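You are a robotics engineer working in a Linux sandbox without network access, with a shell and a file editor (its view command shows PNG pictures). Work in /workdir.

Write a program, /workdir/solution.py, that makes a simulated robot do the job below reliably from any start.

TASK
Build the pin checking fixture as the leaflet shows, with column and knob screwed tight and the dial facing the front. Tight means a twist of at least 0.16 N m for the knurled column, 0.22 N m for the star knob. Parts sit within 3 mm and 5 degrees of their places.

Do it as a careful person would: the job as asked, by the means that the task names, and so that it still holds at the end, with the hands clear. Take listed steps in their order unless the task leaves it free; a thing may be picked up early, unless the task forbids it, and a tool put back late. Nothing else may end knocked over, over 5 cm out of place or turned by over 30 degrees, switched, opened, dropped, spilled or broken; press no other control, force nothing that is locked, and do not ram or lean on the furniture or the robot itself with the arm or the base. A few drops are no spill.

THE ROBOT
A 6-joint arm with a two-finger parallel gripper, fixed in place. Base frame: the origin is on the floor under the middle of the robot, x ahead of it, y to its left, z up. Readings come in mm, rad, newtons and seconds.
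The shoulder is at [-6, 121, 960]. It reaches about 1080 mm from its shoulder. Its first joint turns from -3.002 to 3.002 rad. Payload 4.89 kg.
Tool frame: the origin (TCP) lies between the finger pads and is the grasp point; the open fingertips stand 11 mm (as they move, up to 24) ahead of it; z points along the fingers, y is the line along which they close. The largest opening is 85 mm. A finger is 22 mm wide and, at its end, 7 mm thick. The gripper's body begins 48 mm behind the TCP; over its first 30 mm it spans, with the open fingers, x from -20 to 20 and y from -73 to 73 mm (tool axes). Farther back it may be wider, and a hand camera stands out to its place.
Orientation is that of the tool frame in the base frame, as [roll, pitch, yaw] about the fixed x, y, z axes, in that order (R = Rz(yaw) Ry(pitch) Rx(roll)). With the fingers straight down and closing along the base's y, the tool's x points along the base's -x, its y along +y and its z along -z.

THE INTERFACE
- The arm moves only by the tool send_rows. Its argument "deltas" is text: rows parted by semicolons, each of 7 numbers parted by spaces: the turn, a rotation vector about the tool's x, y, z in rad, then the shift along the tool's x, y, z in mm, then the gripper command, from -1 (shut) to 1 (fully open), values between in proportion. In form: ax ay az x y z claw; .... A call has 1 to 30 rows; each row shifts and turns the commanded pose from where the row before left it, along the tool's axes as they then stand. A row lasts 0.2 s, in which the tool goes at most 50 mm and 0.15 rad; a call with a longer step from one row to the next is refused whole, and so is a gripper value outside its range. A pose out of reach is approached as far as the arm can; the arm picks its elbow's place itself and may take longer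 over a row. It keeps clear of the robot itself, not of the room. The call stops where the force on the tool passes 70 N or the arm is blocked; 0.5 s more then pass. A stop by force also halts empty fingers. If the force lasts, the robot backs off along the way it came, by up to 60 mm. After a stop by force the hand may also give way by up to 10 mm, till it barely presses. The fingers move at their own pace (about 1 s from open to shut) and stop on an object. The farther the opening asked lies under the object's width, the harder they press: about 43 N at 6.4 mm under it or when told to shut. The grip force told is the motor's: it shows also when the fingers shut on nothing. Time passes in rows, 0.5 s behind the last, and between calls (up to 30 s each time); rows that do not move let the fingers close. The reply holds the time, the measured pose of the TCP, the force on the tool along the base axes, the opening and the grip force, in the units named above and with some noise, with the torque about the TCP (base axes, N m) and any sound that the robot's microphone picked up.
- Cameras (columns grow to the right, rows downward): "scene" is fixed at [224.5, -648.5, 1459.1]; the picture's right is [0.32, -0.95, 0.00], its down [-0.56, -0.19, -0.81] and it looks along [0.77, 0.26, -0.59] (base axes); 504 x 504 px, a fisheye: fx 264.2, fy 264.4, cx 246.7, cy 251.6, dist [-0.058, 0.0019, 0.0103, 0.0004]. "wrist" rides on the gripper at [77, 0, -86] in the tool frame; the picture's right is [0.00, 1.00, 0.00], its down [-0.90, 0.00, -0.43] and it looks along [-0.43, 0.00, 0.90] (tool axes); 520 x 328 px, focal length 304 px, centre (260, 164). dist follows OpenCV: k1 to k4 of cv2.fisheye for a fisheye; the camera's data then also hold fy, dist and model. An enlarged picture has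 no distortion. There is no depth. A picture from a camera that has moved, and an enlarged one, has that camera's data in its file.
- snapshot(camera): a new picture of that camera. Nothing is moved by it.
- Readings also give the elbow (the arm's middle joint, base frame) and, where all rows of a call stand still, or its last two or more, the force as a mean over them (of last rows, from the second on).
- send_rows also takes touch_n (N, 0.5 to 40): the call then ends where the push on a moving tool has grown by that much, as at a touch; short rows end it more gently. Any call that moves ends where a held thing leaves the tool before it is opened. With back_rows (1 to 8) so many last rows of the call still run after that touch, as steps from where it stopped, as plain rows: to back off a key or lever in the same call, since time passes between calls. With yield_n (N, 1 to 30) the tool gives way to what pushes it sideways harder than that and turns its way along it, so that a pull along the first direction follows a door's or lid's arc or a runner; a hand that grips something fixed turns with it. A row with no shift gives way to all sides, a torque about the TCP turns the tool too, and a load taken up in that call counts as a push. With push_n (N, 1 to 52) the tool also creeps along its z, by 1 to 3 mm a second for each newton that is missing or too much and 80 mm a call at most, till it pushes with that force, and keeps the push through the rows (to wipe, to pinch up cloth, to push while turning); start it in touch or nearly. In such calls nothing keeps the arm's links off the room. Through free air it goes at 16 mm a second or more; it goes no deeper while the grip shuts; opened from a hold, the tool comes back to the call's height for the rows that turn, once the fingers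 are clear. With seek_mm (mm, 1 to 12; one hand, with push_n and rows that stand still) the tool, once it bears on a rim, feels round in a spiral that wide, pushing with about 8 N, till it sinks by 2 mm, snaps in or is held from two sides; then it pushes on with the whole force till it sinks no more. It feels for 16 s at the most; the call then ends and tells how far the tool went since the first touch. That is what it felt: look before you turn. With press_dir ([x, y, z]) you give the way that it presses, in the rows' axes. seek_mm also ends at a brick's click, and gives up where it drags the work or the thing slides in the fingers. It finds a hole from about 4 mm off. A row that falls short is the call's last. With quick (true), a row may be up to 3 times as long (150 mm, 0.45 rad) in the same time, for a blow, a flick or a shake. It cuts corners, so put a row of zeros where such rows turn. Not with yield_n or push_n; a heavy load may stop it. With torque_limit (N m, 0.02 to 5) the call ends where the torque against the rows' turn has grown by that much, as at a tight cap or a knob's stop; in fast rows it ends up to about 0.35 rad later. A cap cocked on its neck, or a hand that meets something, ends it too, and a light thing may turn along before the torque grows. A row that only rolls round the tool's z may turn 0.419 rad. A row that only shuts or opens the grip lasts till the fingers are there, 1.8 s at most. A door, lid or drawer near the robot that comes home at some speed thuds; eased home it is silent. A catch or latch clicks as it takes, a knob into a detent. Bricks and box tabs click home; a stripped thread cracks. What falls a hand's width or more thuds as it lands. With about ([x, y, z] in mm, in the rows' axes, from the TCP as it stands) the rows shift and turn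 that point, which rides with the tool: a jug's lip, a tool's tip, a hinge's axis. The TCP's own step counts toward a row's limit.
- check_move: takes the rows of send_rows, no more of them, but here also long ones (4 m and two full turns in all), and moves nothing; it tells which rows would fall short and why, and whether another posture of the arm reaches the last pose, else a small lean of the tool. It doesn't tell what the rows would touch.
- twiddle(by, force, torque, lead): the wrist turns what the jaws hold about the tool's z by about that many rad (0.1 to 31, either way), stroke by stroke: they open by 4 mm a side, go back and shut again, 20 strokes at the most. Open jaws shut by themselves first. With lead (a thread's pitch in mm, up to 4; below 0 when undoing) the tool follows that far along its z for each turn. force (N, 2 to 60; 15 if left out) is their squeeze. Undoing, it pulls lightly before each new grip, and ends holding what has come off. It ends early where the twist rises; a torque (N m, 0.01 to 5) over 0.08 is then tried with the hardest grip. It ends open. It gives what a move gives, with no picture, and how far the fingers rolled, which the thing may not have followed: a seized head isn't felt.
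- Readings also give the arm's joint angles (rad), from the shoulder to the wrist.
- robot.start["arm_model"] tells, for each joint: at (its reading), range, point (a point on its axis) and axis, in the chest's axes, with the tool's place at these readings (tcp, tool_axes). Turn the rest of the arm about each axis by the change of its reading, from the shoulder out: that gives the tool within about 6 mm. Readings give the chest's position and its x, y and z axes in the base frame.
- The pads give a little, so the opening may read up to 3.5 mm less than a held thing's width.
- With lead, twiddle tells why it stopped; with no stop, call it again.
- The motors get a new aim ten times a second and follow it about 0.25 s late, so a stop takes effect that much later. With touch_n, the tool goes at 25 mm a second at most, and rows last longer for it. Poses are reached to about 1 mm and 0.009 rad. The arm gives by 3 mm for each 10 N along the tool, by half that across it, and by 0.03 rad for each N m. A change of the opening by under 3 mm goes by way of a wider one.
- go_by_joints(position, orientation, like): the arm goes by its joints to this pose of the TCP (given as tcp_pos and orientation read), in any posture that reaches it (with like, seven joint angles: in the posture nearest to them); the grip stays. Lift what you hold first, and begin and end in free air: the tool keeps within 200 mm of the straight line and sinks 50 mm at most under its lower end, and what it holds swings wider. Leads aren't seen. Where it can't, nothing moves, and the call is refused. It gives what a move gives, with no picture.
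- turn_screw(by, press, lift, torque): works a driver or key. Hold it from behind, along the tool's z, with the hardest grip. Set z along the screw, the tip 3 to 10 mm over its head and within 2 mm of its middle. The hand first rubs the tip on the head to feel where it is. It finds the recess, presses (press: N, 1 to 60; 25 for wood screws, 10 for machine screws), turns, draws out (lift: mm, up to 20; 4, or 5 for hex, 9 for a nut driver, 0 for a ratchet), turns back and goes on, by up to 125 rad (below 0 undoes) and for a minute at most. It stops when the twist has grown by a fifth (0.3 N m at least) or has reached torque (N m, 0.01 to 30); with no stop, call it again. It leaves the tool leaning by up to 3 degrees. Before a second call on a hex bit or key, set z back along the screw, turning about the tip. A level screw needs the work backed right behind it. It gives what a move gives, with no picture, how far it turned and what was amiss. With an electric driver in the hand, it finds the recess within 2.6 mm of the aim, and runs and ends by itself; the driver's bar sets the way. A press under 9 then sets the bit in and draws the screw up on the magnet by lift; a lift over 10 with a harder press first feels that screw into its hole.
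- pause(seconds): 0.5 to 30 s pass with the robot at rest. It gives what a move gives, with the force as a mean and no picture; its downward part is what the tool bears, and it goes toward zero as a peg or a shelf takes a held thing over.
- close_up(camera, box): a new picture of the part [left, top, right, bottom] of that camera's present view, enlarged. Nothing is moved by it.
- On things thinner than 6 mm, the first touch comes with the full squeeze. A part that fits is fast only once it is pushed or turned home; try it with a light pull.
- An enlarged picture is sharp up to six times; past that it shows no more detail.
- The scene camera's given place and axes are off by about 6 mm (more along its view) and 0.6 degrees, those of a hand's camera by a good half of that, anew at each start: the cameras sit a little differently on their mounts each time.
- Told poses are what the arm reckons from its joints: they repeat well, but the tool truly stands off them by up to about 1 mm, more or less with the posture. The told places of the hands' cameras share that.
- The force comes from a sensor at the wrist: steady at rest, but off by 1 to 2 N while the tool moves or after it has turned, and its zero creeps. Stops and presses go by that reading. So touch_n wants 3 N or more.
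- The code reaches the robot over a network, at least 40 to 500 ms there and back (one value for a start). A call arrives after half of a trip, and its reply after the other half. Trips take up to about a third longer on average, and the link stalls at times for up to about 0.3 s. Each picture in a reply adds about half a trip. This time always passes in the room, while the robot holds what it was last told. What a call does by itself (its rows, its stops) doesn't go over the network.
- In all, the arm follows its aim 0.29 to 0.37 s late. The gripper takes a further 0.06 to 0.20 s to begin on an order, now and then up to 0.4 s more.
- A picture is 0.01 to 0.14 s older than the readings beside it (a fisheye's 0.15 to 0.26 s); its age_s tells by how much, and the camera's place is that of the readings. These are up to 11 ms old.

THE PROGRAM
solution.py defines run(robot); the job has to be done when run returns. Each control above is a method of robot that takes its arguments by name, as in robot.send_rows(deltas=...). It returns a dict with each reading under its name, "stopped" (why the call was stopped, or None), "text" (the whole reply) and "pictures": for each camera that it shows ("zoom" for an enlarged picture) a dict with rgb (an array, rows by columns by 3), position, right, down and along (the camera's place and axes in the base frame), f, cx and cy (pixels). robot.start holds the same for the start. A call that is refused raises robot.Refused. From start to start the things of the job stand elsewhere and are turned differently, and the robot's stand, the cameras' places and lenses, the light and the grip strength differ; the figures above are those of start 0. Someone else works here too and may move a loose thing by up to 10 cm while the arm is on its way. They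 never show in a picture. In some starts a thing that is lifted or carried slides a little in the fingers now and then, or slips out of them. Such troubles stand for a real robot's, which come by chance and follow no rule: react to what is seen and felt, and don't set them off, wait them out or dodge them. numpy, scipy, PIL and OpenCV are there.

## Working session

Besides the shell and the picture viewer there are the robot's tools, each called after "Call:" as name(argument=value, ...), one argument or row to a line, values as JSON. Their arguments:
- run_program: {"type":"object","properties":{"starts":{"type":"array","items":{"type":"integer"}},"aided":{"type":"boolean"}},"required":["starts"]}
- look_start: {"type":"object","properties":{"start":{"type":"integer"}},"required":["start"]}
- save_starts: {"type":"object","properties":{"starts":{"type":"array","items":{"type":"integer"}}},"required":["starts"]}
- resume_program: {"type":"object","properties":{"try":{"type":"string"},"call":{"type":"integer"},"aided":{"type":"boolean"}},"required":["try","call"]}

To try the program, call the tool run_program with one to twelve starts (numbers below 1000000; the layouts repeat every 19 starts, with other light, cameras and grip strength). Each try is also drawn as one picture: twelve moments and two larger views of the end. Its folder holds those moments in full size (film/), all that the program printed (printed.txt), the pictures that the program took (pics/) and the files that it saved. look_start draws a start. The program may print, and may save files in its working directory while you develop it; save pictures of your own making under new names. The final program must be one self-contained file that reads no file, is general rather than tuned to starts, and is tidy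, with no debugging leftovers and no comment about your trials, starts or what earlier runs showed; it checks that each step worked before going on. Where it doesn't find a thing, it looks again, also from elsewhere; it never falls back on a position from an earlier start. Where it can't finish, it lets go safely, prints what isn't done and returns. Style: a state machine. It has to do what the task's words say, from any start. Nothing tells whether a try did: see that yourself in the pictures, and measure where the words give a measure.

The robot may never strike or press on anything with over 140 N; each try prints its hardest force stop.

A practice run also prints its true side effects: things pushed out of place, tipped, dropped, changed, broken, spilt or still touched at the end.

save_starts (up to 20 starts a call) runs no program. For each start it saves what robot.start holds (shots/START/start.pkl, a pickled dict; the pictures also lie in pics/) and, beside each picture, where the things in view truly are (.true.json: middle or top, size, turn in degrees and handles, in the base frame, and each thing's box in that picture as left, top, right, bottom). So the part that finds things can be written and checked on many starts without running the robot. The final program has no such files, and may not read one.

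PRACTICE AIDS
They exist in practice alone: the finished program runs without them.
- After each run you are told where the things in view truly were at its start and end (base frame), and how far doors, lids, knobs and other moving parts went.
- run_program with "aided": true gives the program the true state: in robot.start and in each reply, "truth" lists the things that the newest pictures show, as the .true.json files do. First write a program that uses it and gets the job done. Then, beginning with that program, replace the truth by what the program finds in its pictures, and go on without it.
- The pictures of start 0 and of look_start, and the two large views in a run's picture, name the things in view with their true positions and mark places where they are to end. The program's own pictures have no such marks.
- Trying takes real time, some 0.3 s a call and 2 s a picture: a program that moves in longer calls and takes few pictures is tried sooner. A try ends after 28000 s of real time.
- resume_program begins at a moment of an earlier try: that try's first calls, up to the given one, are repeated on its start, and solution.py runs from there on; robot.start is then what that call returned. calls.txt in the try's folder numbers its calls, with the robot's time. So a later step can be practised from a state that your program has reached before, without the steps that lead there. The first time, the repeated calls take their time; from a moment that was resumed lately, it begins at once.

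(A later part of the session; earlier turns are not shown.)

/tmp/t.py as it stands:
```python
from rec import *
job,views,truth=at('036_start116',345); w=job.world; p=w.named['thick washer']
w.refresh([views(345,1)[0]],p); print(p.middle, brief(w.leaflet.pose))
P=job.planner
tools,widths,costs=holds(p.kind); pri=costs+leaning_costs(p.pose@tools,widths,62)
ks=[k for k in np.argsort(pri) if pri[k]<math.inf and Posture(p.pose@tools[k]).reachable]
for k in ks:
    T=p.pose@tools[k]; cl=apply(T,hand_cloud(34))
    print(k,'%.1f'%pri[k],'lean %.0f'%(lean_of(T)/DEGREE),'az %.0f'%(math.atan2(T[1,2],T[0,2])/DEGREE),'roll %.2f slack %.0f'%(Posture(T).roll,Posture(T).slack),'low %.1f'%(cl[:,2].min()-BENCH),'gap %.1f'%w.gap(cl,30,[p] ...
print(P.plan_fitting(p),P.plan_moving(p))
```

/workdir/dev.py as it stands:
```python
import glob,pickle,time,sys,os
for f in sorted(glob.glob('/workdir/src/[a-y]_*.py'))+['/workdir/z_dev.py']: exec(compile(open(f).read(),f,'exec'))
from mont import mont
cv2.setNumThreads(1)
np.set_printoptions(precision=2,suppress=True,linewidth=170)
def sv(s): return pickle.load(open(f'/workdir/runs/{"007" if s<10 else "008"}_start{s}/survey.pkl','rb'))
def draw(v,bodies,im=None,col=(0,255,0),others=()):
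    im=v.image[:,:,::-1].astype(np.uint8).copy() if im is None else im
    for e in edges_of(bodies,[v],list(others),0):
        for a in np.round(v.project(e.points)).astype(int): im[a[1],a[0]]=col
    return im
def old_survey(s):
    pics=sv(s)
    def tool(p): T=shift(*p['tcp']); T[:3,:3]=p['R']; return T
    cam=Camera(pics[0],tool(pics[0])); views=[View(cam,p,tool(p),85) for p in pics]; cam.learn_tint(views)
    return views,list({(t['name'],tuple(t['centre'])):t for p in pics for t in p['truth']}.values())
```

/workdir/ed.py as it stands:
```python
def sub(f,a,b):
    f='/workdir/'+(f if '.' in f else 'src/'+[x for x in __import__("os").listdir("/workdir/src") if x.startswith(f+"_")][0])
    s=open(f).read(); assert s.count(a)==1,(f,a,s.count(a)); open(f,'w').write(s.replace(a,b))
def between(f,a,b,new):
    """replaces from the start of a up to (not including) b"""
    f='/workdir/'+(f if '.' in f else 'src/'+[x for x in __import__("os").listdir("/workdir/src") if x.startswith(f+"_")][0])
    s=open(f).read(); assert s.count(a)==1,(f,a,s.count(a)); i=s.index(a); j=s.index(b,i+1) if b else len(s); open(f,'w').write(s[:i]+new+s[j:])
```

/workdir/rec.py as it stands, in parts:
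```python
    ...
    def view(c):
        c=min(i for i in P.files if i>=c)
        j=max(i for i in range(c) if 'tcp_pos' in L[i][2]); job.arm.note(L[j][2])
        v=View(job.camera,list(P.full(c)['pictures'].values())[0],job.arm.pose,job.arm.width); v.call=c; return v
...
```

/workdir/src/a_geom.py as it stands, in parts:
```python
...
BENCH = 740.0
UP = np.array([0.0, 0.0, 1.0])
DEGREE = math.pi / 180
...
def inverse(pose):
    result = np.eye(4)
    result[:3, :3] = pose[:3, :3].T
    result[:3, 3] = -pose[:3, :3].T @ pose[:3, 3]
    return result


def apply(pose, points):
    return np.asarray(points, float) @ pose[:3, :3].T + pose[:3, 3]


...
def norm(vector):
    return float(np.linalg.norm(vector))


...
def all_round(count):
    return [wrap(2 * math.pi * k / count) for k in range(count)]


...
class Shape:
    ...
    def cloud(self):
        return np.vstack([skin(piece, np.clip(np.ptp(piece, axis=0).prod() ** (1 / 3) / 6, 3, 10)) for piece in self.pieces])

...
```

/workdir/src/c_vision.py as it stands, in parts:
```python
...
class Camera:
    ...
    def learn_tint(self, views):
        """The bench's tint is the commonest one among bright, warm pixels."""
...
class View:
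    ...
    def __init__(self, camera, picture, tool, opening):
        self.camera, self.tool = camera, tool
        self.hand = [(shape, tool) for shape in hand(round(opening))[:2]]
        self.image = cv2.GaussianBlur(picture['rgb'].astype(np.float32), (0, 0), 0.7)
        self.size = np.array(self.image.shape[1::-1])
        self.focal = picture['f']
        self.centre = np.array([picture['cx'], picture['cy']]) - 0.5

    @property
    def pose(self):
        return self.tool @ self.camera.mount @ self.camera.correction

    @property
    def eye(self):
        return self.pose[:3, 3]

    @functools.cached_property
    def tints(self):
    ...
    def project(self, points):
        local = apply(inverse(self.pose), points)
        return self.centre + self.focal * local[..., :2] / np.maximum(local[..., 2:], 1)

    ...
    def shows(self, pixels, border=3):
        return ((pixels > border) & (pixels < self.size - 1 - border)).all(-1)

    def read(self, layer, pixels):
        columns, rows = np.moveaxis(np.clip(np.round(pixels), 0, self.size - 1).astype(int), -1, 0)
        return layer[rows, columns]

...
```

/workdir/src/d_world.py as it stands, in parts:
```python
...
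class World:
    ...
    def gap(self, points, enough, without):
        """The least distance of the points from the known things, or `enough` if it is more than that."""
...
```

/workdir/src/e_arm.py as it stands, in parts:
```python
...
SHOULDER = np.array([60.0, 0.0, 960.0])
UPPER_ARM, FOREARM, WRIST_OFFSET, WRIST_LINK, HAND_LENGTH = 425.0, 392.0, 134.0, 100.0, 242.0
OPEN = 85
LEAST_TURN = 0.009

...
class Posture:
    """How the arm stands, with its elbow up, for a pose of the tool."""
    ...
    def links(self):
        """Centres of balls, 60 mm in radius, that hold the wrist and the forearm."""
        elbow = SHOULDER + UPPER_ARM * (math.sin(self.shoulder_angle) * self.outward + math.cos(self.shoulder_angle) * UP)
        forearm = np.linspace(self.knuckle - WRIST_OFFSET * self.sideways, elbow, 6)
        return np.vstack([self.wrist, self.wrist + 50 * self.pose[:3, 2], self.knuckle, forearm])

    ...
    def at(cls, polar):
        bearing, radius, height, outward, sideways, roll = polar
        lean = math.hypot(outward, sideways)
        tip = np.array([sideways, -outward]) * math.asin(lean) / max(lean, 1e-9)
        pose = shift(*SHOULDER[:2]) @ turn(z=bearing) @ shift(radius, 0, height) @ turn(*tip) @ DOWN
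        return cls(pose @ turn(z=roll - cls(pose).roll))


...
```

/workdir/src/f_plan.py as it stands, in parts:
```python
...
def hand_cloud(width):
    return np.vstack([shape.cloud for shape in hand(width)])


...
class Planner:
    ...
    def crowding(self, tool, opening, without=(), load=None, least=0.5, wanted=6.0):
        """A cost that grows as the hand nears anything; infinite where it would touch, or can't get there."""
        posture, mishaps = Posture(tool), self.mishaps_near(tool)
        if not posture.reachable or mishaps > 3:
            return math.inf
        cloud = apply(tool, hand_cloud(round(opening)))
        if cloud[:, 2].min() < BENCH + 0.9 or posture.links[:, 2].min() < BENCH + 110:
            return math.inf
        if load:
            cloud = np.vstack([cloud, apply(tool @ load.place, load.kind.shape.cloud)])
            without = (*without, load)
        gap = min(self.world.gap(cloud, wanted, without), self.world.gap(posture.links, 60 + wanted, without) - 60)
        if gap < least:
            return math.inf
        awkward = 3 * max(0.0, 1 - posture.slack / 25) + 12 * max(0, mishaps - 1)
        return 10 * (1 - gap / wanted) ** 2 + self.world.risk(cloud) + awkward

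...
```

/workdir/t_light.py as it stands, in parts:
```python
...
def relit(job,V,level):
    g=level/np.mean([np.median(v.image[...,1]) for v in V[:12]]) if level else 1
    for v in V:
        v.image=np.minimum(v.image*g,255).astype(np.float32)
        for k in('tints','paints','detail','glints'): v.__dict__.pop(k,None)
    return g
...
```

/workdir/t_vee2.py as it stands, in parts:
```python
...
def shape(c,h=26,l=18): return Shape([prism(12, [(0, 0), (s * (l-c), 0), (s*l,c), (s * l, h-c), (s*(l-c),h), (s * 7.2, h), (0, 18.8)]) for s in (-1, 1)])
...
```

```bash
cd /workdir; export OMP_NUM_THREADS=1; cat >> /tmp/t.py <<'EOF'
for k in ks:
    T=p.pose@tools[k]; Q=Posture(T)
    print(k,'links z',(Q.links[:,2]-BENCH).round(),'gap %.0f'%(w.gap(Q.links,100,[p])-60),'own %.1f'%p.kind.shape.gap(apply(tools[k],hand_cloud(29)),1), [ (t.name,round(t.kind.shape.gap(apply(inverse(t.pose),Q.links),100))) for t in w.things if t.pose is not None and t.kind.shape.gap(apply(inverse(t.pose),Q.links),100)<66])
EOF
python /tmp/t.py | tail -16
```

```text
8881 links z [197. 162. 127. 127. 159. 191. 223. 255. 287.] gap -15 own 1.0 [('knurled column', 65), ('guide rod', 63), ('gauge arm', 45)]
8882 links z [197. 162. 127. 127. 161. 195. 229. 264. 298.] gap -19 own 1.0 [('knurled column', 44), ('guide rod', 65), ('height sleeve', 63), ('gauge arm', 41)]
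8880 links z [197. 162. 131. 131. 155. 180. 205. 230. 255.] gap -10 own 1.0 [('gauge arm', 50)]
1788 links z [197. 162. 131. 131. 155. 180. 205. 230. 255.] gap -10 own 1.0 [('gauge arm', 50)]
8883 links z [197. 162. 131. 131. 164. 196. 228. 261. 293.] gap -14 own 1.0 [('knurled column', 49), ('gauge arm', 46)]
1791 links z [197. 162. 131. 131. 164. 196. 228. 261. 293.] gap -14 own 1.0 [('knurled column', 49), ('gauge arm', 46)]
8884 links z [197. 162. 140. 140. 166. 193. 219. 245. 272.] gap -10 own 1.0 [('guide rod', 65), ('gauge arm', 50)]
1792 links z [197. 162. 140. 140. 166. 193. 219. 245. 272.] gap -10 own 1.0 [('guide rod', 65), ('gauge arm', 50)]
8521 links z [144. 119.  58.  58.  99. 140. 181. 222. 263.] gap -26 own 1.0 [('base', 34)]
8522 links z [144. 119.  58.  58. 101. 145. 188. 232. 275.] gap -26 own 1.0 [('base', 34), ('left vee block', 43), ('end stop', 39), ('reference pin', 51), ('knurled column', 58), ('height sleeve', 59), ('gauge arm', 53)]
8520 links z [144. 119.  60.  60.  94. 127. 160. 194. 227.] gap -24 own 1.0 [('base', 36)]
2148 links z [144. 119.  60.  60.  94. 127. 160. 194. 227.] gap -24 own 1.0 [('base', 36)]
8523 links z [144. 119.  61.  61. 102. 144. 186. 228. 270.] gap -52 own 1.0 [('base', 37), ('left vee block', 18), ('right vee block', 52), ('end stop', 8), ('reference pin', 22), ('gauge arm', 27)]
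2151 links z [144. 119.  61.  61. 102. 144. 186. 228. 270.] gap -52 own 1.0 [('base', 37), ('left vee block', 18), ('right vee block', 52), ('end stop', 8), ('reference pin', 22), ('gauge arm', 27)]
8524 links z [144. 119.  68.  68. 104. 140. 175. 211. 247.] gap -26 own 1.0 [('base', 44), ('block', 42), ('left vee block', 38), ('right vee block', 38), ('end stop', 45), ('reference pin', 46), ('knurled column', 40), ('guide rod', 43), ('height sleeve', 41), ('gauge arm', 34)]
2152 links z [144. 119.  68.  68. 104. 140. 175. 211. 247.] gap -26 own 1.0 [('base', 44), ('block', 42), ('left vee block', 38), ('right vee block', 38), ('end stop', 45), ('reference pin', 46), ('knurled column', 40), ('guide rod', 43), ('height sleeve', 41), ('gauge arm', 34)]
```

```bash
cd /workdir; export OMP_NUM_THREADS=1; cat > /tmp/e5.py <<'EOF'
from ed import sub, between
between('e', '''        """Centres of balls, 60 mm''', '''    @property
    def polar''', '''        """Points along the middle of the wrist's housings and of the forearm."""
        elbow = SHOULDER + UPPER_ARM * (math.sin(self.shoulder_angle) * self.outward + math.cos(self.shoulder_angle) * UP)
        joints = [self.wrist + 100 * self.pose[:3, 2], self.wrist, self.knuckle, self.knuckle - WRIST_OFFSET * self.sideways]
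        housings = [np.linspace(a, b + 30 * (b - a) / norm(b - a), 6) for a, b in zip(joints, joints[1:])]
        return np.vstack([*housings, np.linspace(joints[-1], elbow, 12)])

''')
sub('e', "OPEN = 85\n", "LINK_RADIUS = 44\nOPEN = 85\n")
sub('f', '''        cloud = apply(tool, hand_cloud(round(opening)))
        if cloud[:, 2].min() < BENCH + 0.9 or posture.links[:, 2].min() < BENCH + 110:
''', '''        cloud, links = apply(tool, hand_cloud(round(opening))), posture.links
        if cloud[:, 2].min() < BENCH + 0.9 or links[:, 2].min() < BENCH + LINK_RADIUS + 40:
''')
sub('f', '''        gap = min(self.world.gap(cloud, wanted, without), self.world.gap(posture.links, 60 + wanted, without) - 60)
''', '''        gap = min(self.world.gap(cloud, wanted, without), self.world.gap(links, LINK_RADIUS + wanted, without) - LINK_RADIUS)
''')
EOF
python /tmp/e5.py; sed -i 's/-60),/-44),/; s/<66\]/<52]/; s/.links z.,(Q.links\[:,2\]-BENCH).round(),/round(Q.links[:,2].min()-BENCH),/' /tmp/t.py; python /tmp/t.py | cut -c1-250 | tail -33
```

```text
8881 11.6 lean 45 az 15 roll 0.10 slack 23 low 1.9 gap 26.6 (inf, None) [34, 49, 75]
8882 11.6 lean 45 az 30 roll -0.12 slack 30 low 1.9 gap 22.6 (inf, None) [41, 57, 84]
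8880 11.6 lean 45 az -0 roll 0.33 slack 6 low 1.9 gap 30.0 (inf, None) [15, 28, 51]
1788 11.6 lean 45 az -0 roll -2.81 slack 6 low 1.9 gap 30.0 (inf, None) [15, 28, 51]
8883 11.6 lean 45 az 45 roll -0.36 slack 25 low 1.9 gap 20.7 (inf, None) [37, 52, 77]
1791 11.6 lean 45 az 45 roll 2.78 slack 25 low 1.9 gap 20.7 (inf, None) [37, 52, 77]
8884 11.6 lean 45 az 60 roll -0.62 slack 11 low 1.9 gap 17.6 (inf, None) [21, 34, 55]
1792 11.6 lean 45 az 60 roll 2.52 slack 11 low 1.9 gap 17.6 (inf, None) [21, 34, 55]
8521 14.2 lean 60 az 15 roll 0.08 slack 32 low -27.4 gap 30.0 (inf, None) [46, 65, 96]
8522 14.2 lean 60 az 30 roll -0.09 slack 41 low -27.4 gap 26.7 (inf, None) [56, 75, 109]
8520 14.2 lean 60 az -0 roll 0.25 slack 10 low -27.4 gap 30.0 (inf, None) [22, 38, 65]
2148 14.2 lean 60 az -0 roll -2.89 slack 10 low 1.7 gap 30.0 (inf, None) [22, 38, 65]
8523 14.2 lean 60 az 45 roll -0.28 slack 36 low -27.4 gap 22.2 (inf, None) [50, 68, 100]
2151 14.2 lean 60 az 45 roll 2.87 slack 36 low 1.7 gap 22.2 (inf, None) [50, 68, 100]
8524 14.2 lean 60 az 60 roll -0.50 slack 18 low -27.4 gap 12.1 (inf, None) [30, 46, 74]
2152 14.2 lean 60 az 60 roll 2.64 slack 18 low 1.7 gap 12.1 (inf, None) [30, 46, 74]
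None None
8881 106 gap -4 own 1.0 [('knurled column', 43), ('gauge arm', 40)]
8882 106 gap -3 own 1.0 [('knurled column', 44), ('gauge arm', 41)]
8880 111 gap -3 own 1.0 [('gauge arm', 41)]
1788 111 gap -3 own 1.0 [('gauge arm', 41)]
8883 111 gap -2 own 1.0 [('knurled column', 42), ('gauge arm', 44)]
1791 111 gap -2 own 1.0 [('knurled column', 42), ('gauge arm', 44)]
8884 123 gap -9 own 1.0 [('knurled column', 35), ('gauge arm', 48)]
1792 123 gap -9 own 1.0 [('knurled column', 35), ('gauge arm', 48)]
8521 32 gap -10 own 1.0 [('base', 34), ('left vee block', 45)]
8522 32 gap -30 own 1.0 [('base', 34), ('left vee block', 31), ('end stop', 14), ('reference pin', 31), ('gauge arm', 41)]
8520 35 gap -8 own 1.0 [('base', 36)]
2148 35 gap -8 own 1.0 [('base', 36)]
8523 36 gap -38 own 1.0 [('base', 28), ('block', 51), ('left vee block', 18), ('right vee block', 41), ('end stop', 6), ('reference pin', 22), ('knurled column', 52), ('gauge arm', 27)]
2151 36 gap -38 own 1.0 [('base', 28), ('block', 51), ('left vee block', 18), ('right vee block', 41), ('end stop', 6), ('reference pin', 22), ('knurled column', 52), ('gauge arm', 27)]
8524 45 gap -38 own 1.0 [('base', 21), ('block', 42), ('left vee block', 24), ('right vee block', 30), ('end stop', 14), ('reference pin', 19), ('knurled column', 26), ('guide rod', 18), ('height sleeve', 27), ('gauge arm', 6)]
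2152 45 gap -38 own 1.0 [('base', 21), ('block', 42), ('left vee block', 24), ('right vee block', 30), ('end stop', 14), ('reference pin', 19), ('knurled column', 26), ('guide rod', 18), ('height sleeve', 27), ('gauge arm', 6)]
```

```bash
cd /workdir; export OMP_NUM_THREADS=1; cat > /tmp/e6.py <<'EOF'
from ed import sub, between
sub('f', '''        for lean, slide, less in itertools.product(all_round(24), (0, -4, 4, -8, 8), (0, -3, 1.5, 3, 5, 7.5, 11, 16, 22)):
''', '''        for lean, slide, less in itertools.product(LEANS, (0, -4, 4, -8, 8), (0, -3, 1.5, 3, 5, 7.5, 11, 16, 22)):
''')
sub('f', '''stay above this
''', '''stay above this
LEANS = all_round(24) + [side * degrees * DEGREE for side in (-1, 1) for degrees in (22.5, 37.5)]
''')
EOF
python /tmp/e6.py; python /tmp/t.py | cut -c1-250 | grep -v "^[0-9]* [0-9]* gap" | head -32; python t_far.py | cut -c1-60; python t_rest.py 3 8 2>&1 | cut -c1-1500
```

```text
[963.69 501.95 744.5 ] [1099.98  262.16  740.     -0.     -0.    -90.2 ]
10681 10.4 lean 37 az 15 roll 0.11 slack 9 low 2.1 gap 24.4 (1.969345143581236, 34) [18, 31, 52]
10682 10.4 lean 37 az 30 roll -0.13 slack 14 low 2.1 gap 20.5 (1.284594089874172, 34) [24, 38, 60]
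11607 10.4 lean 37 az 45 roll 2.75 slack 11 low 2.1 gap 19.0 (1.734107710153412, 34) [20, 33, 54]
10683 10.4 lean 37 az 45 roll -0.39 slack 11 low 2.1 gap 19.0 (1.7341077101534257, 34) [20, 33, 54]
8881 11.6 lean 45 az 15 roll 0.10 slack 23 low 1.9 gap 26.6 (inf, None) [34, 49, 75]
8882 11.6 lean 45 az 30 roll -0.12 slack 30 low 1.9 gap 22.6 (inf, None) [41, 57, 84]
8880 11.6 lean 45 az -0 roll 0.33 slack 6 low 1.9 gap 30.0 (inf, None) [15, 28, 51]
1788 11.6 lean 45 az -0 roll -2.81 slack 6 low 1.9 gap 30.0 (inf, None) [15, 28, 51]
8883 11.6 lean 45 az 45 roll -0.36 slack 25 low 1.9 gap 20.7 (inf, None) [37, 52, 77]
1791 11.6 lean 45 az 45 roll 2.78 slack 25 low 1.9 gap 20.7 (inf, None) [37, 52, 77]
8884 11.6 lean 45 az 60 roll -0.62 slack 11 low 1.9 gap 17.6 (inf, None) [21, 34, 55]
1792 11.6 lean 45 az 60 roll 2.52 slack 11 low 1.9 gap 17.6 (inf, None) [21, 34, 55]
8521 14.2 lean 60 az 15 roll 0.08 slack 32 low -27.4 gap 30.0 (inf, None) [46, 65, 96]
8522 14.2 lean 60 az 30 roll -0.09 slack 41 low -27.4 gap 26.7 (inf, None) [56, 75, 109]
8520 14.2 lean 60 az -0 roll 0.25 slack 10 low -27.4 gap 30.0 (inf, None) [22, 38, 65]
2148 14.2 lean 60 az -0 roll -2.89 slack 10 low 1.7 gap 30.0 (inf, None) [22, 38, 65]
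8523 14.2 lean 60 az 45 roll -0.28 slack 36 low -27.4 gap 22.2 (inf, None) [50, 68, 100]
2151 14.2 lean 60 az 45 roll 2.87 slack 36 low 1.7 gap 22.2 (inf, None) [50, 68, 100]
8524 14.2 lean 60 az 60 roll -0.50 slack 18 low -27.4 gap 12.1 (inf, None) [30, 46, 74]
2152 14.2 lean 60 az 60 roll 2.64 slack 18 low 1.7 gap 12.1 (inf, None) [30, 46, 74]
None Plan(hold=array([[-0.69, -0.5 ,  0.53, -6.11],
       [-0.4 ,  0.87,  0.3 , -3.53],
       [-0.61,  0.  , -0.79, 27.33],
       [ 0.  ,  0.  ,  0.  ,  1.  ]]), width=np.int64(26), opening=np.int64(42), goal=array([[   0.71,    0.71,    0.  ,  645.  ],
       [  -0.71,    0.71,    0.  , -265.  ],
       [   0.  ,    0.  ,    1.  ,  740.  ],
       [   0.  ,    0.  ,    0.  ,    1.  ]]), fitting=False)
right vee block  [6, 6, 6, 6, 6, 4, 4, 4, 2, 0, 0, 0] farthe
end stop         [6, 6, 6, 6, 6, 6, 6, 6, 0, 0, 0, 0] farthe
reference pin    [6, 6, 6, 6, 6, 6, 6, 6, 3, 0, 0, 0] farthe
knurled column   [6, 6, 6, 6, 6, 6, 6, 6, 0, 0, 0, 0] farthe
guide rod        [6, 6, 6, 6, 6, 6, 6, 6, 6, 0, 0, 0] farthe
height sleeve    [6, 6, 6, 6, 6, 6, 6, 6, 0, 0, 0, 0] farthe
gauge arm        [4, 4, 4, 4, 4, 4, 2, 2, 2, 2, 2, 0] farthe
thick washer     [6, 6, 6, 6, 6, 6, 6, 0, 0, 0, 0, 0] farthe
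star knob        [6, 6, 6, 6, 6, 6, 6, 4, 0, 0, 0, 0] farthe
brass bush       [6, 6, 6, 6, 6, 6, 6, 6, 0, 0, 0, 0] farthe
dial gauge       [6, 6, 6, 6, 6, 6, 5, 3, 3, 0, 0, 0] farthe
3 block1:m45/45>F0/0(1s) block2:m60/30>F0/0(0s) block3:m60/30>m52/38>F0/0(0s) stop1:m60/30>F0/0(1s) stop2:m30/60>m60/30>F0/0(1s) pin0:F0/0(1s) pin1:m45/45>F0/0(1s) column1:m60/30>F0/0(1s) column2:m48/30>F0/0(0s) rod0:F0/0(0s) rod1:m15/75>F0/0(0s) sleeve1:m52/38>F0/0(1s) arm1:m0/45>F0/0(1s) arm2:m60/30>F0/0(0s) arm3:m60/30>F0/0(0s) arm4:m0/45>F0/0(0s) arm5:m15/75>m52/37>F0/0(0s) washer1:m30/60>F0/0(1s) knob1:m52/45>F0/0(1s) knob2:m45/45>m58/38>F0/0(1s) knob3:F50/0(0s) bush1:m52/38>F0/0(1s) bush2:m30/61>m0/0>m45/45>F0/0(2s) bush3:m40/30>F0/0(1s) gauge1:F60/30(0s) gauge2:m54/38>F45/45(1s)
8 block1:m60/30>F0/0(1s) block2:m52/38>F0/0(0s) block3:m30/60>m52/38>F0/0(0s) stop1:m15/75>F0/0(1s) stop2:m30/60>m52/38>F0/0(1s) pin0:F0/0(0s) pin1:m45/45>F0/0(1s) column1:m30/60>F0/0(1s) column2:m40/38>F0/0(0s) rod0:F0/0(0s) rod1:m15/75>F0/0(0s) sleeve1:m45/45>F0/0(1s) arm1:m0/45>F0/0(1s) arm2:m52/38>F0/0(0s) arm3:m30/60>F0/0(0s) arm4:m0/45>F0/0(0s) arm5:m15/75>m52/38>F0/0(0s) washer1:m30/60>F0/0(1s) knob1:m52/45>F0/0(1s) knob2:m45/45>m52/45>F0/0(1s) knob3:F50/0(0s) bush1:m60/30>F0/0(1s) bush2:m30/60>m45/45>F0/0(1s) bush3:m40/30>F0/0(1s) gauge1:F45/47(1s) gauge2:m47/45>F60/30(1s)
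```

```bash
cd /workdir; export OMP_NUM_THREADS=1; (python t_light.py 212; python t_light.py 95) | cut -c1-200
```

```text
036_start114 g1.70 dtint [0.   0.01] area 0.93 clutter 0.057 15s 
036_start115 g1.54 dtint [0.   0.01] area 0.90 clutter 0.058 37s end stop:WRONG
036_start116 g1.40 dtint [-0.07 -0.05] area 1.37 clutter 0.208 30s ROUGH BASE | cradle:none | leaflet:WRONG | right vee block:none
036_start118 g1.23 dtint [0. 0.] area 1.01 clutter 0.088 16s 
032_start81 g1.62 dtint [-0.08 -0.03] area 0.33 clutter 0.042 34s ROUGH BASE | block:none | cradle:WRONG | right vee block:WRONG | end stop:none | gauge arm:none | brass bush:none | dial gauge:none
032_start83 g1.47 dtint [0.   0.01] area 0.90 clutter 0.067 24s 
027_start10 g1.46 dtint [-0.09 -0.03] area 0.87 clutter 0.097 39s ROUGH BASE | leaflet:WRONG | right vee block:WRONG | gauge arm:none | star knob:none
032_start87 g1.31 dtint [-0.06 -0.01] area 1.00 clutter 0.133 28s ROUGH BASE | right vee block:none | gauge arm:none
033_start88 g1.81 dtint [0.   0.01] area 0.94 clutter 0.097 26s thick washer:WRONG
033_start89 g1.48 dtint [-0.    0.01] area 1.00 clutter 0.112 15s left vee block:WRONG
036_start147 g1.51 dtint [0.   0.01] area 0.71 clutter 0.085 39s dial gauge:none
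036_start110 g1.16 dtint [0. 0.] area 0.99 clutter 0.099 31s 
036_start111 g1.24 dtint [0.   0.01] area 1.00 clutter 0.044 31s 
036_start112 g1.71 dtint [0.   0.02] area 0.99 clutter 0.095 16s 
036_start113 g1.81 dtint [0.   0.01] area 1.00 clutter 0.092 14s 
033_start103 g1.36 dtint [0. 0.] area 0.97 clutter 0.092 38s 
033_start104 g1.58 dtint [-0.    0.01] area 0.95 clutter 0.100 37s 
036_start117 g1.34 dtint [-0.01  0.  ] area 1.01 clutter 0.091 33s 
032_start82 g1.58 dtint [0.   0.01] area 0.92 clutter 0.122 21s 
036_start114 g0.76 dtint [-0. -0.] area 0.99 clutter 0.054 17s 
036_start115 g0.69 dtint [-0.   -0.01] area 0.99 clutter 0.056 43s end stop:WRONG
036_start116 g0.63 dtint [-0.   -0.01] area 1.01 clutter 0.039 33s 
036_start118 g0.55 dtint [-0.   -0.01] area 1.01 clutter 0.084 14s 
032_start81 g0.73 dtint [-0. -0.] area 1.00 clutter 0.046 12s 
032_start83 g0.66 dtint [-0.   -0.01] area 1.01 clutter 0.046 21s 
027_start10 g0.66 dtint [-0.   -0.01] area 1.01 clutter 0.043 32s 
032_start87 g0.59 dtint [-0.   -0.01] area 1.01 clutter 0.034 23s 
033_start88 g0.81 dtint [-0. -0.] area 1.00 clutter 0.100 28s 
033_start89 g0.66 dtint [-0.   -0.01] area 1.01 clutter 0.080 23s left vee block:WRONG
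036_start147 g0.68 dtint [-0.   -0.01] area 0.98 clutter 0.045 30s 
036_start110 g0.52 dtint [-0.   -0.01] area 0.99 clutter 0.097 27s 
036_start111 g0.56 dtint [-0.   -0.01] area 1.00 clutter 0.040 26s 
036_start112 g0.77 dtint [-0.   -0.01] area 1.03 clutter 0.090 10s 
036_start113 g0.81 dtint [-0.   -0.01] area 1.00 clutter 0.091 10s 
033_start103 g0.61 dtint [-0.   -0.01] area 0.99 clutter 0.096 24s 
033_start104 g0.71 dtint [-0.   -0.01] area 0.99 clutter 0.084 22s gauge arm:none
036_start117 g0.60 dtint [-0.   -0.01] area 1.01 clutter 0.093 26s 
032_start82 g0.71 dtint [-0.   -0.01] area 1.00 clutter 0.109 25s 
```

Call:
save_starts(
  starts=[1000,1019,1038,1057,1076,1095,1114,1133,1152,1171,1190,1209,1228,1247,1266,1285,1304,1323,1342,1361],
)

```text
shots/1000: start.pkl, pics/000_scene.true.json, pics/000_wrist.true.json
shots/1019: start.pkl, pics/000_scene.true.json, pics/000_wrist.true.json
shots/1038: start.pkl, pics/000_scene.true.json, pics/000_wrist.true.json
shots/1057: start.pkl, pics/000_scene.true.json, pics/000_wrist.true.json
shots/1076: start.pkl, pics/000_scene.true.json, pics/000_wrist.true.json
shots/1095: start.pkl, pics/000_scene.true.json, pics/000_wrist.true.json
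shots/1114: start.pkl, pics/000_scene.true.json, pics/000_wrist.true.json
shots/1133: start.pkl, pics/000_scene.true.json, pics/000_wrist.true.json
shots/1152: start.pkl, pics/000_scene.true.json, pics/000_wrist.true.json
shots/1171: start.pkl, pics/000_scene.true.json, pics/000_wrist.true.json
shots/1190: start.pkl, pics/000_scene.true.json, pics/000_wrist.true.json
shots/1209: start.pkl, pics/000_scene.true.json, pics/000_wrist.true.json
shots/1228: start.pkl, pics/000_scene.true.json, pics/000_wrist.true.json
shots/1247: start.pkl, pics/000_scene.true.json, pics/000_wrist.true.json
shots/1266: start.pkl, pics/000_scene.true.json, pics/000_wrist.true.json
shots/1285: start.pkl, pics/000_scene.true.json, pics/000_wrist.true.json
shots/1304: start.pkl, pics/000_scene.true.json, pics/000_wrist.true.json
shots/1323: start.pkl, pics/000_scene.true.json, pics/000_wrist.true.json
shots/1342: start.pkl, pics/000_scene.true.json, pics/000_wrist.true.json
shots/1361: start.pkl, pics/000_scene.true.json, pics/000_wrist.true.json
```

```bash
cd /workdir; export OMP_NUM_THREADS=1; cat > /tmp/e7.py <<'EOF'
from ed import sub, between
sub('c', '''among bright, warm pixels."""
        tints = np.vstack([view.tints[::4, ::4].reshape(-1, 3) for view in views])
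''', '''among bright, warm pixels outside the glare."""
        tints = np.vstack([view.tints[~view.clipped[0]][::17] for view in views])
''')
sub('c', '''    @functools.cached_property
    def paints(self):''', '''    @property
    def clipped(self):
        """Where the red, the green and the blue are cut off by glare."""
        return (self.image > 250).transpose(2, 0, 1)

    @functools.cached_property
    def paints(self):''')
sub('c', '''"""Where each paint shows. In glare the red and then the green are cut off; the tint is made up for that."""''', '''"""Where each paint shows. Glare makes warm tints look cooler, which is made up for."""''')
sub('c', '''(self.image > 250).transpose(2, 0, 1)
        b =''', '''self.clipped
        b =''')
EOF
python /tmp/e7.py; cat > t_starts.py <<'EOF'
import glob,cv2,numpy as np,sys
rows=[]
for d in glob.glob('shots/*'):
    s=int(d.split('/')[1])
    if s<1000 or (sys.argv[1:] and s%19!=int(sys.argv[1])): continue
    im=cv2.imread(d+'/pics/000_wrist.png').astype(np.float32); sm=cv2.GaussianBlur(im,(0,0),1.5)+8
    a,b=np.log(sm[...,2]/sm[...,1]),np.log(sm[...,1]/sm[...,0]); m=(b>.1)&(b<.34)&(sm[...,1]>90)&(a<.2)&(a>-.05)
    g=im[...,1]; noise=np.median(abs(g-cv2.medianBlur(g,3))[m].clip(0,20)); n2=np.std((g-cv2.GaussianBlur(g,(0,0),1))[cv2.erode(m.view(np.uint8),np.ones((7,7))).view(bool)])
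    g1=cv2.GaussianBlur(g,(0,0),.6); g2=cv2.GaussianBlur(g,(0,0),2.5); gr=lambda x:np.percentile(np.hypot(cv2.Sobel(x,5,1,0),cv2.Sobel(x,5,0,1)),99.5)
    rows.append((s%19,np.median(g[m]),s,np.median(a[m]),np.median(b[m]),n2,gr(g1)/gr(g2)))
for r in sorted(rows): print('L%d G %.0f start %d a %.2f b %.2f noise %.1f sharp %.2f'%r)
EOF
python t_starts.py; python t_light.py 212 116 81 10 87 147 115 | cut -c1-200
```

```text
L12 G 111 start 1000 a 0.05 b 0.20 noise 1.3 sharp 2.40
L12 G 117 start 1095 a -0.00 b 0.16 noise 3.8 sharp 2.72
L12 G 129 start 1190 a 0.07 b 0.22 noise 0.9 sharp 2.26
L12 G 130 start 1304 a 0.04 b 0.15 noise 1.7 sharp 1.98
L12 G 135 start 1342 a 0.06 b 0.19 noise 2.4 sharp 2.43
L12 G 148 start 1361 a 0.07 b 0.17 noise 1.2 sharp 2.55
L12 G 149 start 1285 a 0.02 b 0.16 noise 1.2 sharp 2.32
L12 G 156 start 1247 a 0.06 b 0.18 noise 2.1 sharp 2.76
L12 G 164 start 1209 a 0.05 b 0.16 noise 1.1 sharp 2.29
L12 G 164 start 1228 a 0.12 b 0.22 noise 2.4 sharp 2.33
L12 G 166 start 1057 a -0.02 b 0.17 noise 1.5 sharp 2.50
L12 G 167 start 1323 a 0.08 b 0.21 noise 1.9 sharp 2.26
L12 G 174 start 1133 a 0.03 b 0.19 noise 1.0 sharp 2.01
L12 G 190 start 1114 a 0.02 b 0.15 noise 1.3 sharp 2.57
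L12 G 194 start 1038 a 0.04 b 0.12 noise 1.5 sharp 2.49
L12 G 194 start 1152 a -0.05 b 0.14 noise 2.9 sharp 2.46
L12 G 195 start 1171 a 0.01 b 0.19 noise 1.3 sharp 2.42
L12 G 198 start 1019 a 0.03 b 0.13 noise 1.6 sharp 2.11
L12 G 199 start 1266 a 0.09 b 0.19 noise 1.4 sharp 1.93
L12 G 203 start 1076 a 0.01 b 0.13 noise 1.8 sharp 2.44
027_start10 g1.46 dtint [-0.08 -0.09] area 1.23 clutter 0.087 42s ROUGH BASE | leaflet:WRONG | right vee block:WRONG | knurled column:none | gauge arm:none
032_start81 g1.62 dtint [-0.09 -0.09] area 1.33 clutter 0.166 20s ROUGH BASE | cradle:WRONG | left vee block:WRONG | right vee block:none | knurled column:WRONG | gauge arm:none
032_start87 g1.31 dtint [0.   0.01] area 0.89 clutter 0.062 28s 
036_start115 g1.54 dtint [0.   0.01] area 0.90 clutter 0.059 36s end stop:WRONG
036_start116 g1.40 dtint [-0.07 -0.1 ] area 0.85 clutter 0.097 29s ROUGH BASE | block:none | cradle:none | leaflet:WRONG | left vee block:WRONG | right vee block:none | end stop:none | knurled column:
036_start147 g1.51 dtint [0.01 0.01] area 0.71 clutter 0.087 41s dial gauge:none
```

```bash
cd /workdir; export OMP_NUM_THREADS=1; cat > /tmp/e8.py <<'EOF'
from ed import sub, between
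between('c', '''        """The bench's tint is the commonest''', '''        centre = np.median(tints''', '''        """The bench's tint is the commonest warm one, outside the glare, in the middle of the working area."""
        spots, tints = np.array(list(itertools.product(range(500, 780, 5), range(-150, 550, 5), [BENCH]))), []
        for view in views:
            pixels = view.project(spots)
            tints += list(view.read(view.tints, pixels[view.shows(pixels) & ~view.read(view.clipped[0], pixels)]))
        tints = np.array([(a, b) for a, b, brightness in tints if 0.06 < b < 0.36 and brightness > 4.3])
''')
EOF
python /tmp/e8.py; cat > /tmp/t.py <<'EOF'
import sys; sys.argv=['x','0']
from t_light import *
def f(run):
    job,views,truth=at(run,60); V=job.world.overview; t=job.camera.bench_tint; out=[]; im=[v.image for v in V]
    for lv in (0,90,195,215,230):
        for v,i in zip(V,im): v.image=i
        relit(job,V,lv); job.camera.learn_tint(V); out.append(job.camera.bench_tint-t)
    return out
with Pool(2) as p: R=np.array(p.map(f,runs))
np.set_printoptions(precision=3); print(R.min(0)); print(R.max(0))
EOF
python /tmp/t.py
```

```text
[[-0.006 -0.025]
 [-0.006 -0.027]
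 [-0.006 -0.024]
 [-0.005 -0.021]
 [-0.044 -0.037]]
[[0.003 0.006]
 [0.001 0.001]
 [0.006 0.014]
 [0.011 0.02 ]
 [0.017 0.025]]
```

```bash
cd /workdir && ls && wc -l src/*.py && cat build.sh && cat t_light.py
```

```text
build.sh
colours.py
dbg1.py
dbg10.py
dbg11.py
dbg12.py
dbg13.py
dbg14.py
dbg15.py
dbg16.py
dbg17.py
dbg18.py
dbg19.py
dbg2.py
dbg3.py
dbg4.py
dbg5.py
dbg6.py
dbg7.py
dbg8.py
dbg9.py
dev.py
dev_fit.py
drops.py
ed.py
ev.py
exp1.py
exp2.py
final_031.py
grip_ov.py
mark.py
measure.py
mkstate.py
mont.py
motion_dev.py
ortho.py
pics
pv.py
rec.py
replay.py
resume.py
runs
shots
show_truth.py
solution.py
src
src_026
src_027
src_028
src_029
src_033
st.py
start0
surveys.pkl
t_clip.py
t_dial.py
t_disc.py
t_far.py
t_find.py
t_hunt.py
t_leaf.py
t_light.py
t_load.py
t_one.py
t_pin.py
t_plan.py
t_rest.py
t_sheen.py
t_slid.py
t_starts.py
t_survey.py
t_vee.py
t_vee2.py
t_ver.py
tr.sh
tri.py
tru.py
ts.sh
z_dev.py
   164 src/a_geom.py
   220 src/b_kinds.py
   479 src/c_vision.py
   355 src/d_world.py
   140 src/e_arm.py
   232 src/f_plan.py
   524 src/g_job.py
  2114 total
#!/bin/bash
# ./build.sh [dev]
cd /workdir
if [ "$1" = dev ]; then cat src/[a-y]_*.py z_dev.py > solution.py; else cat src/[a-y]_*.py | grep -v 'self\.trace(' > solution.py; fi
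python -c "import ast;ast.parse(open('solution.py').read())"
"""python t_light.py LEVEL [all|starts..]: the survey on recorded pictures, brightened so that the mean median green is LEVEL (0: as taken)."""
from rec import *
from multiprocessing import Pool
cv2.setNumThreads(1)
LEVEL=float(sys.argv[1]); runs=pickle.load(open('surveys.pkl','rb')); num=lambda r:int(r.split('start')[1])
def relit(job,V,level):
    g=level/np.mean([np.median(v.image[...,1]) for v in V[:12]]) if level else 1
    for v in V:
        v.image=np.minimum(v.image*g,255).astype(np.float32)
        for k in('tints','paints','detail','glints'): v.__dict__.pop(k,None)
    return g
def one(run):
    t0=time.time()
    job,views,truth=at(run,60); old=job.world; L=job.robot.all
    S=pickle.load(open(f'runs/{run}/states.pkl','rb')); load_state(job,S[min(S)]); base=old.base.pose
    V=old.overview+views(old.overview[-1].call,6); g=relit(job,V,LEVEL); t=job.camera.bench_tint; job.camera.learn_tint(V[:12])
    w=World(); w.overview=V[:12]; w.map_bench(V[:12]); w.find_roughly(w.base); out=[]
    if w.base.pose is None or norm((w.base.pose-base)[:3,3])>20: out.append('ROUGH BASE')
    w.base.pose=base; w.map_bench(V[12:]); w.find_all()
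    T=list({(t['name'],tuple(t['centre'])):t for _,_,r in L[:min(S)+1] for t in r.get('truth') or []}.values())
    if not T: T=[dict(name=NAMES.get(t.name,t.name),centre=t.middle) for t in old.things if t.pose is not None]
    for th in w.things:
        c=[t for t in T if t['name']==NAMES.get(th.name,th.name)]
        if th.carrier or not c: continue
        if th.pose is None: out.append(th.name+':none')
        elif min(norm((th.middle-t['centre'])[:2]) for t in c)>(6 if th is not w.leaflet else 25): out.append(th.name+':WRONG')
    return '%s g%.2f dtint %s area %.2f clutter %.3f %.0fs '%(run,g,job.camera.bench_tint-t,cv2.contourArea(w.border)/cv2.contourArea(old.border),w.clutter.sum()/w.on_bench.sum(),time.time()-t0)+' | '.join(out)
if __name__=='__main__':
    a=sys.argv[2:]
    if a==['all']: pass
    elif a: runs=[r for r in runs if str(num(r)) in a]
    else: runs=list({num(r)%19:r for r in runs if num(r) not in(119,98,86)}.values())
    with Pool(2) as p:
        for r in p.imap(one,runs): print(r,flush=True)
```

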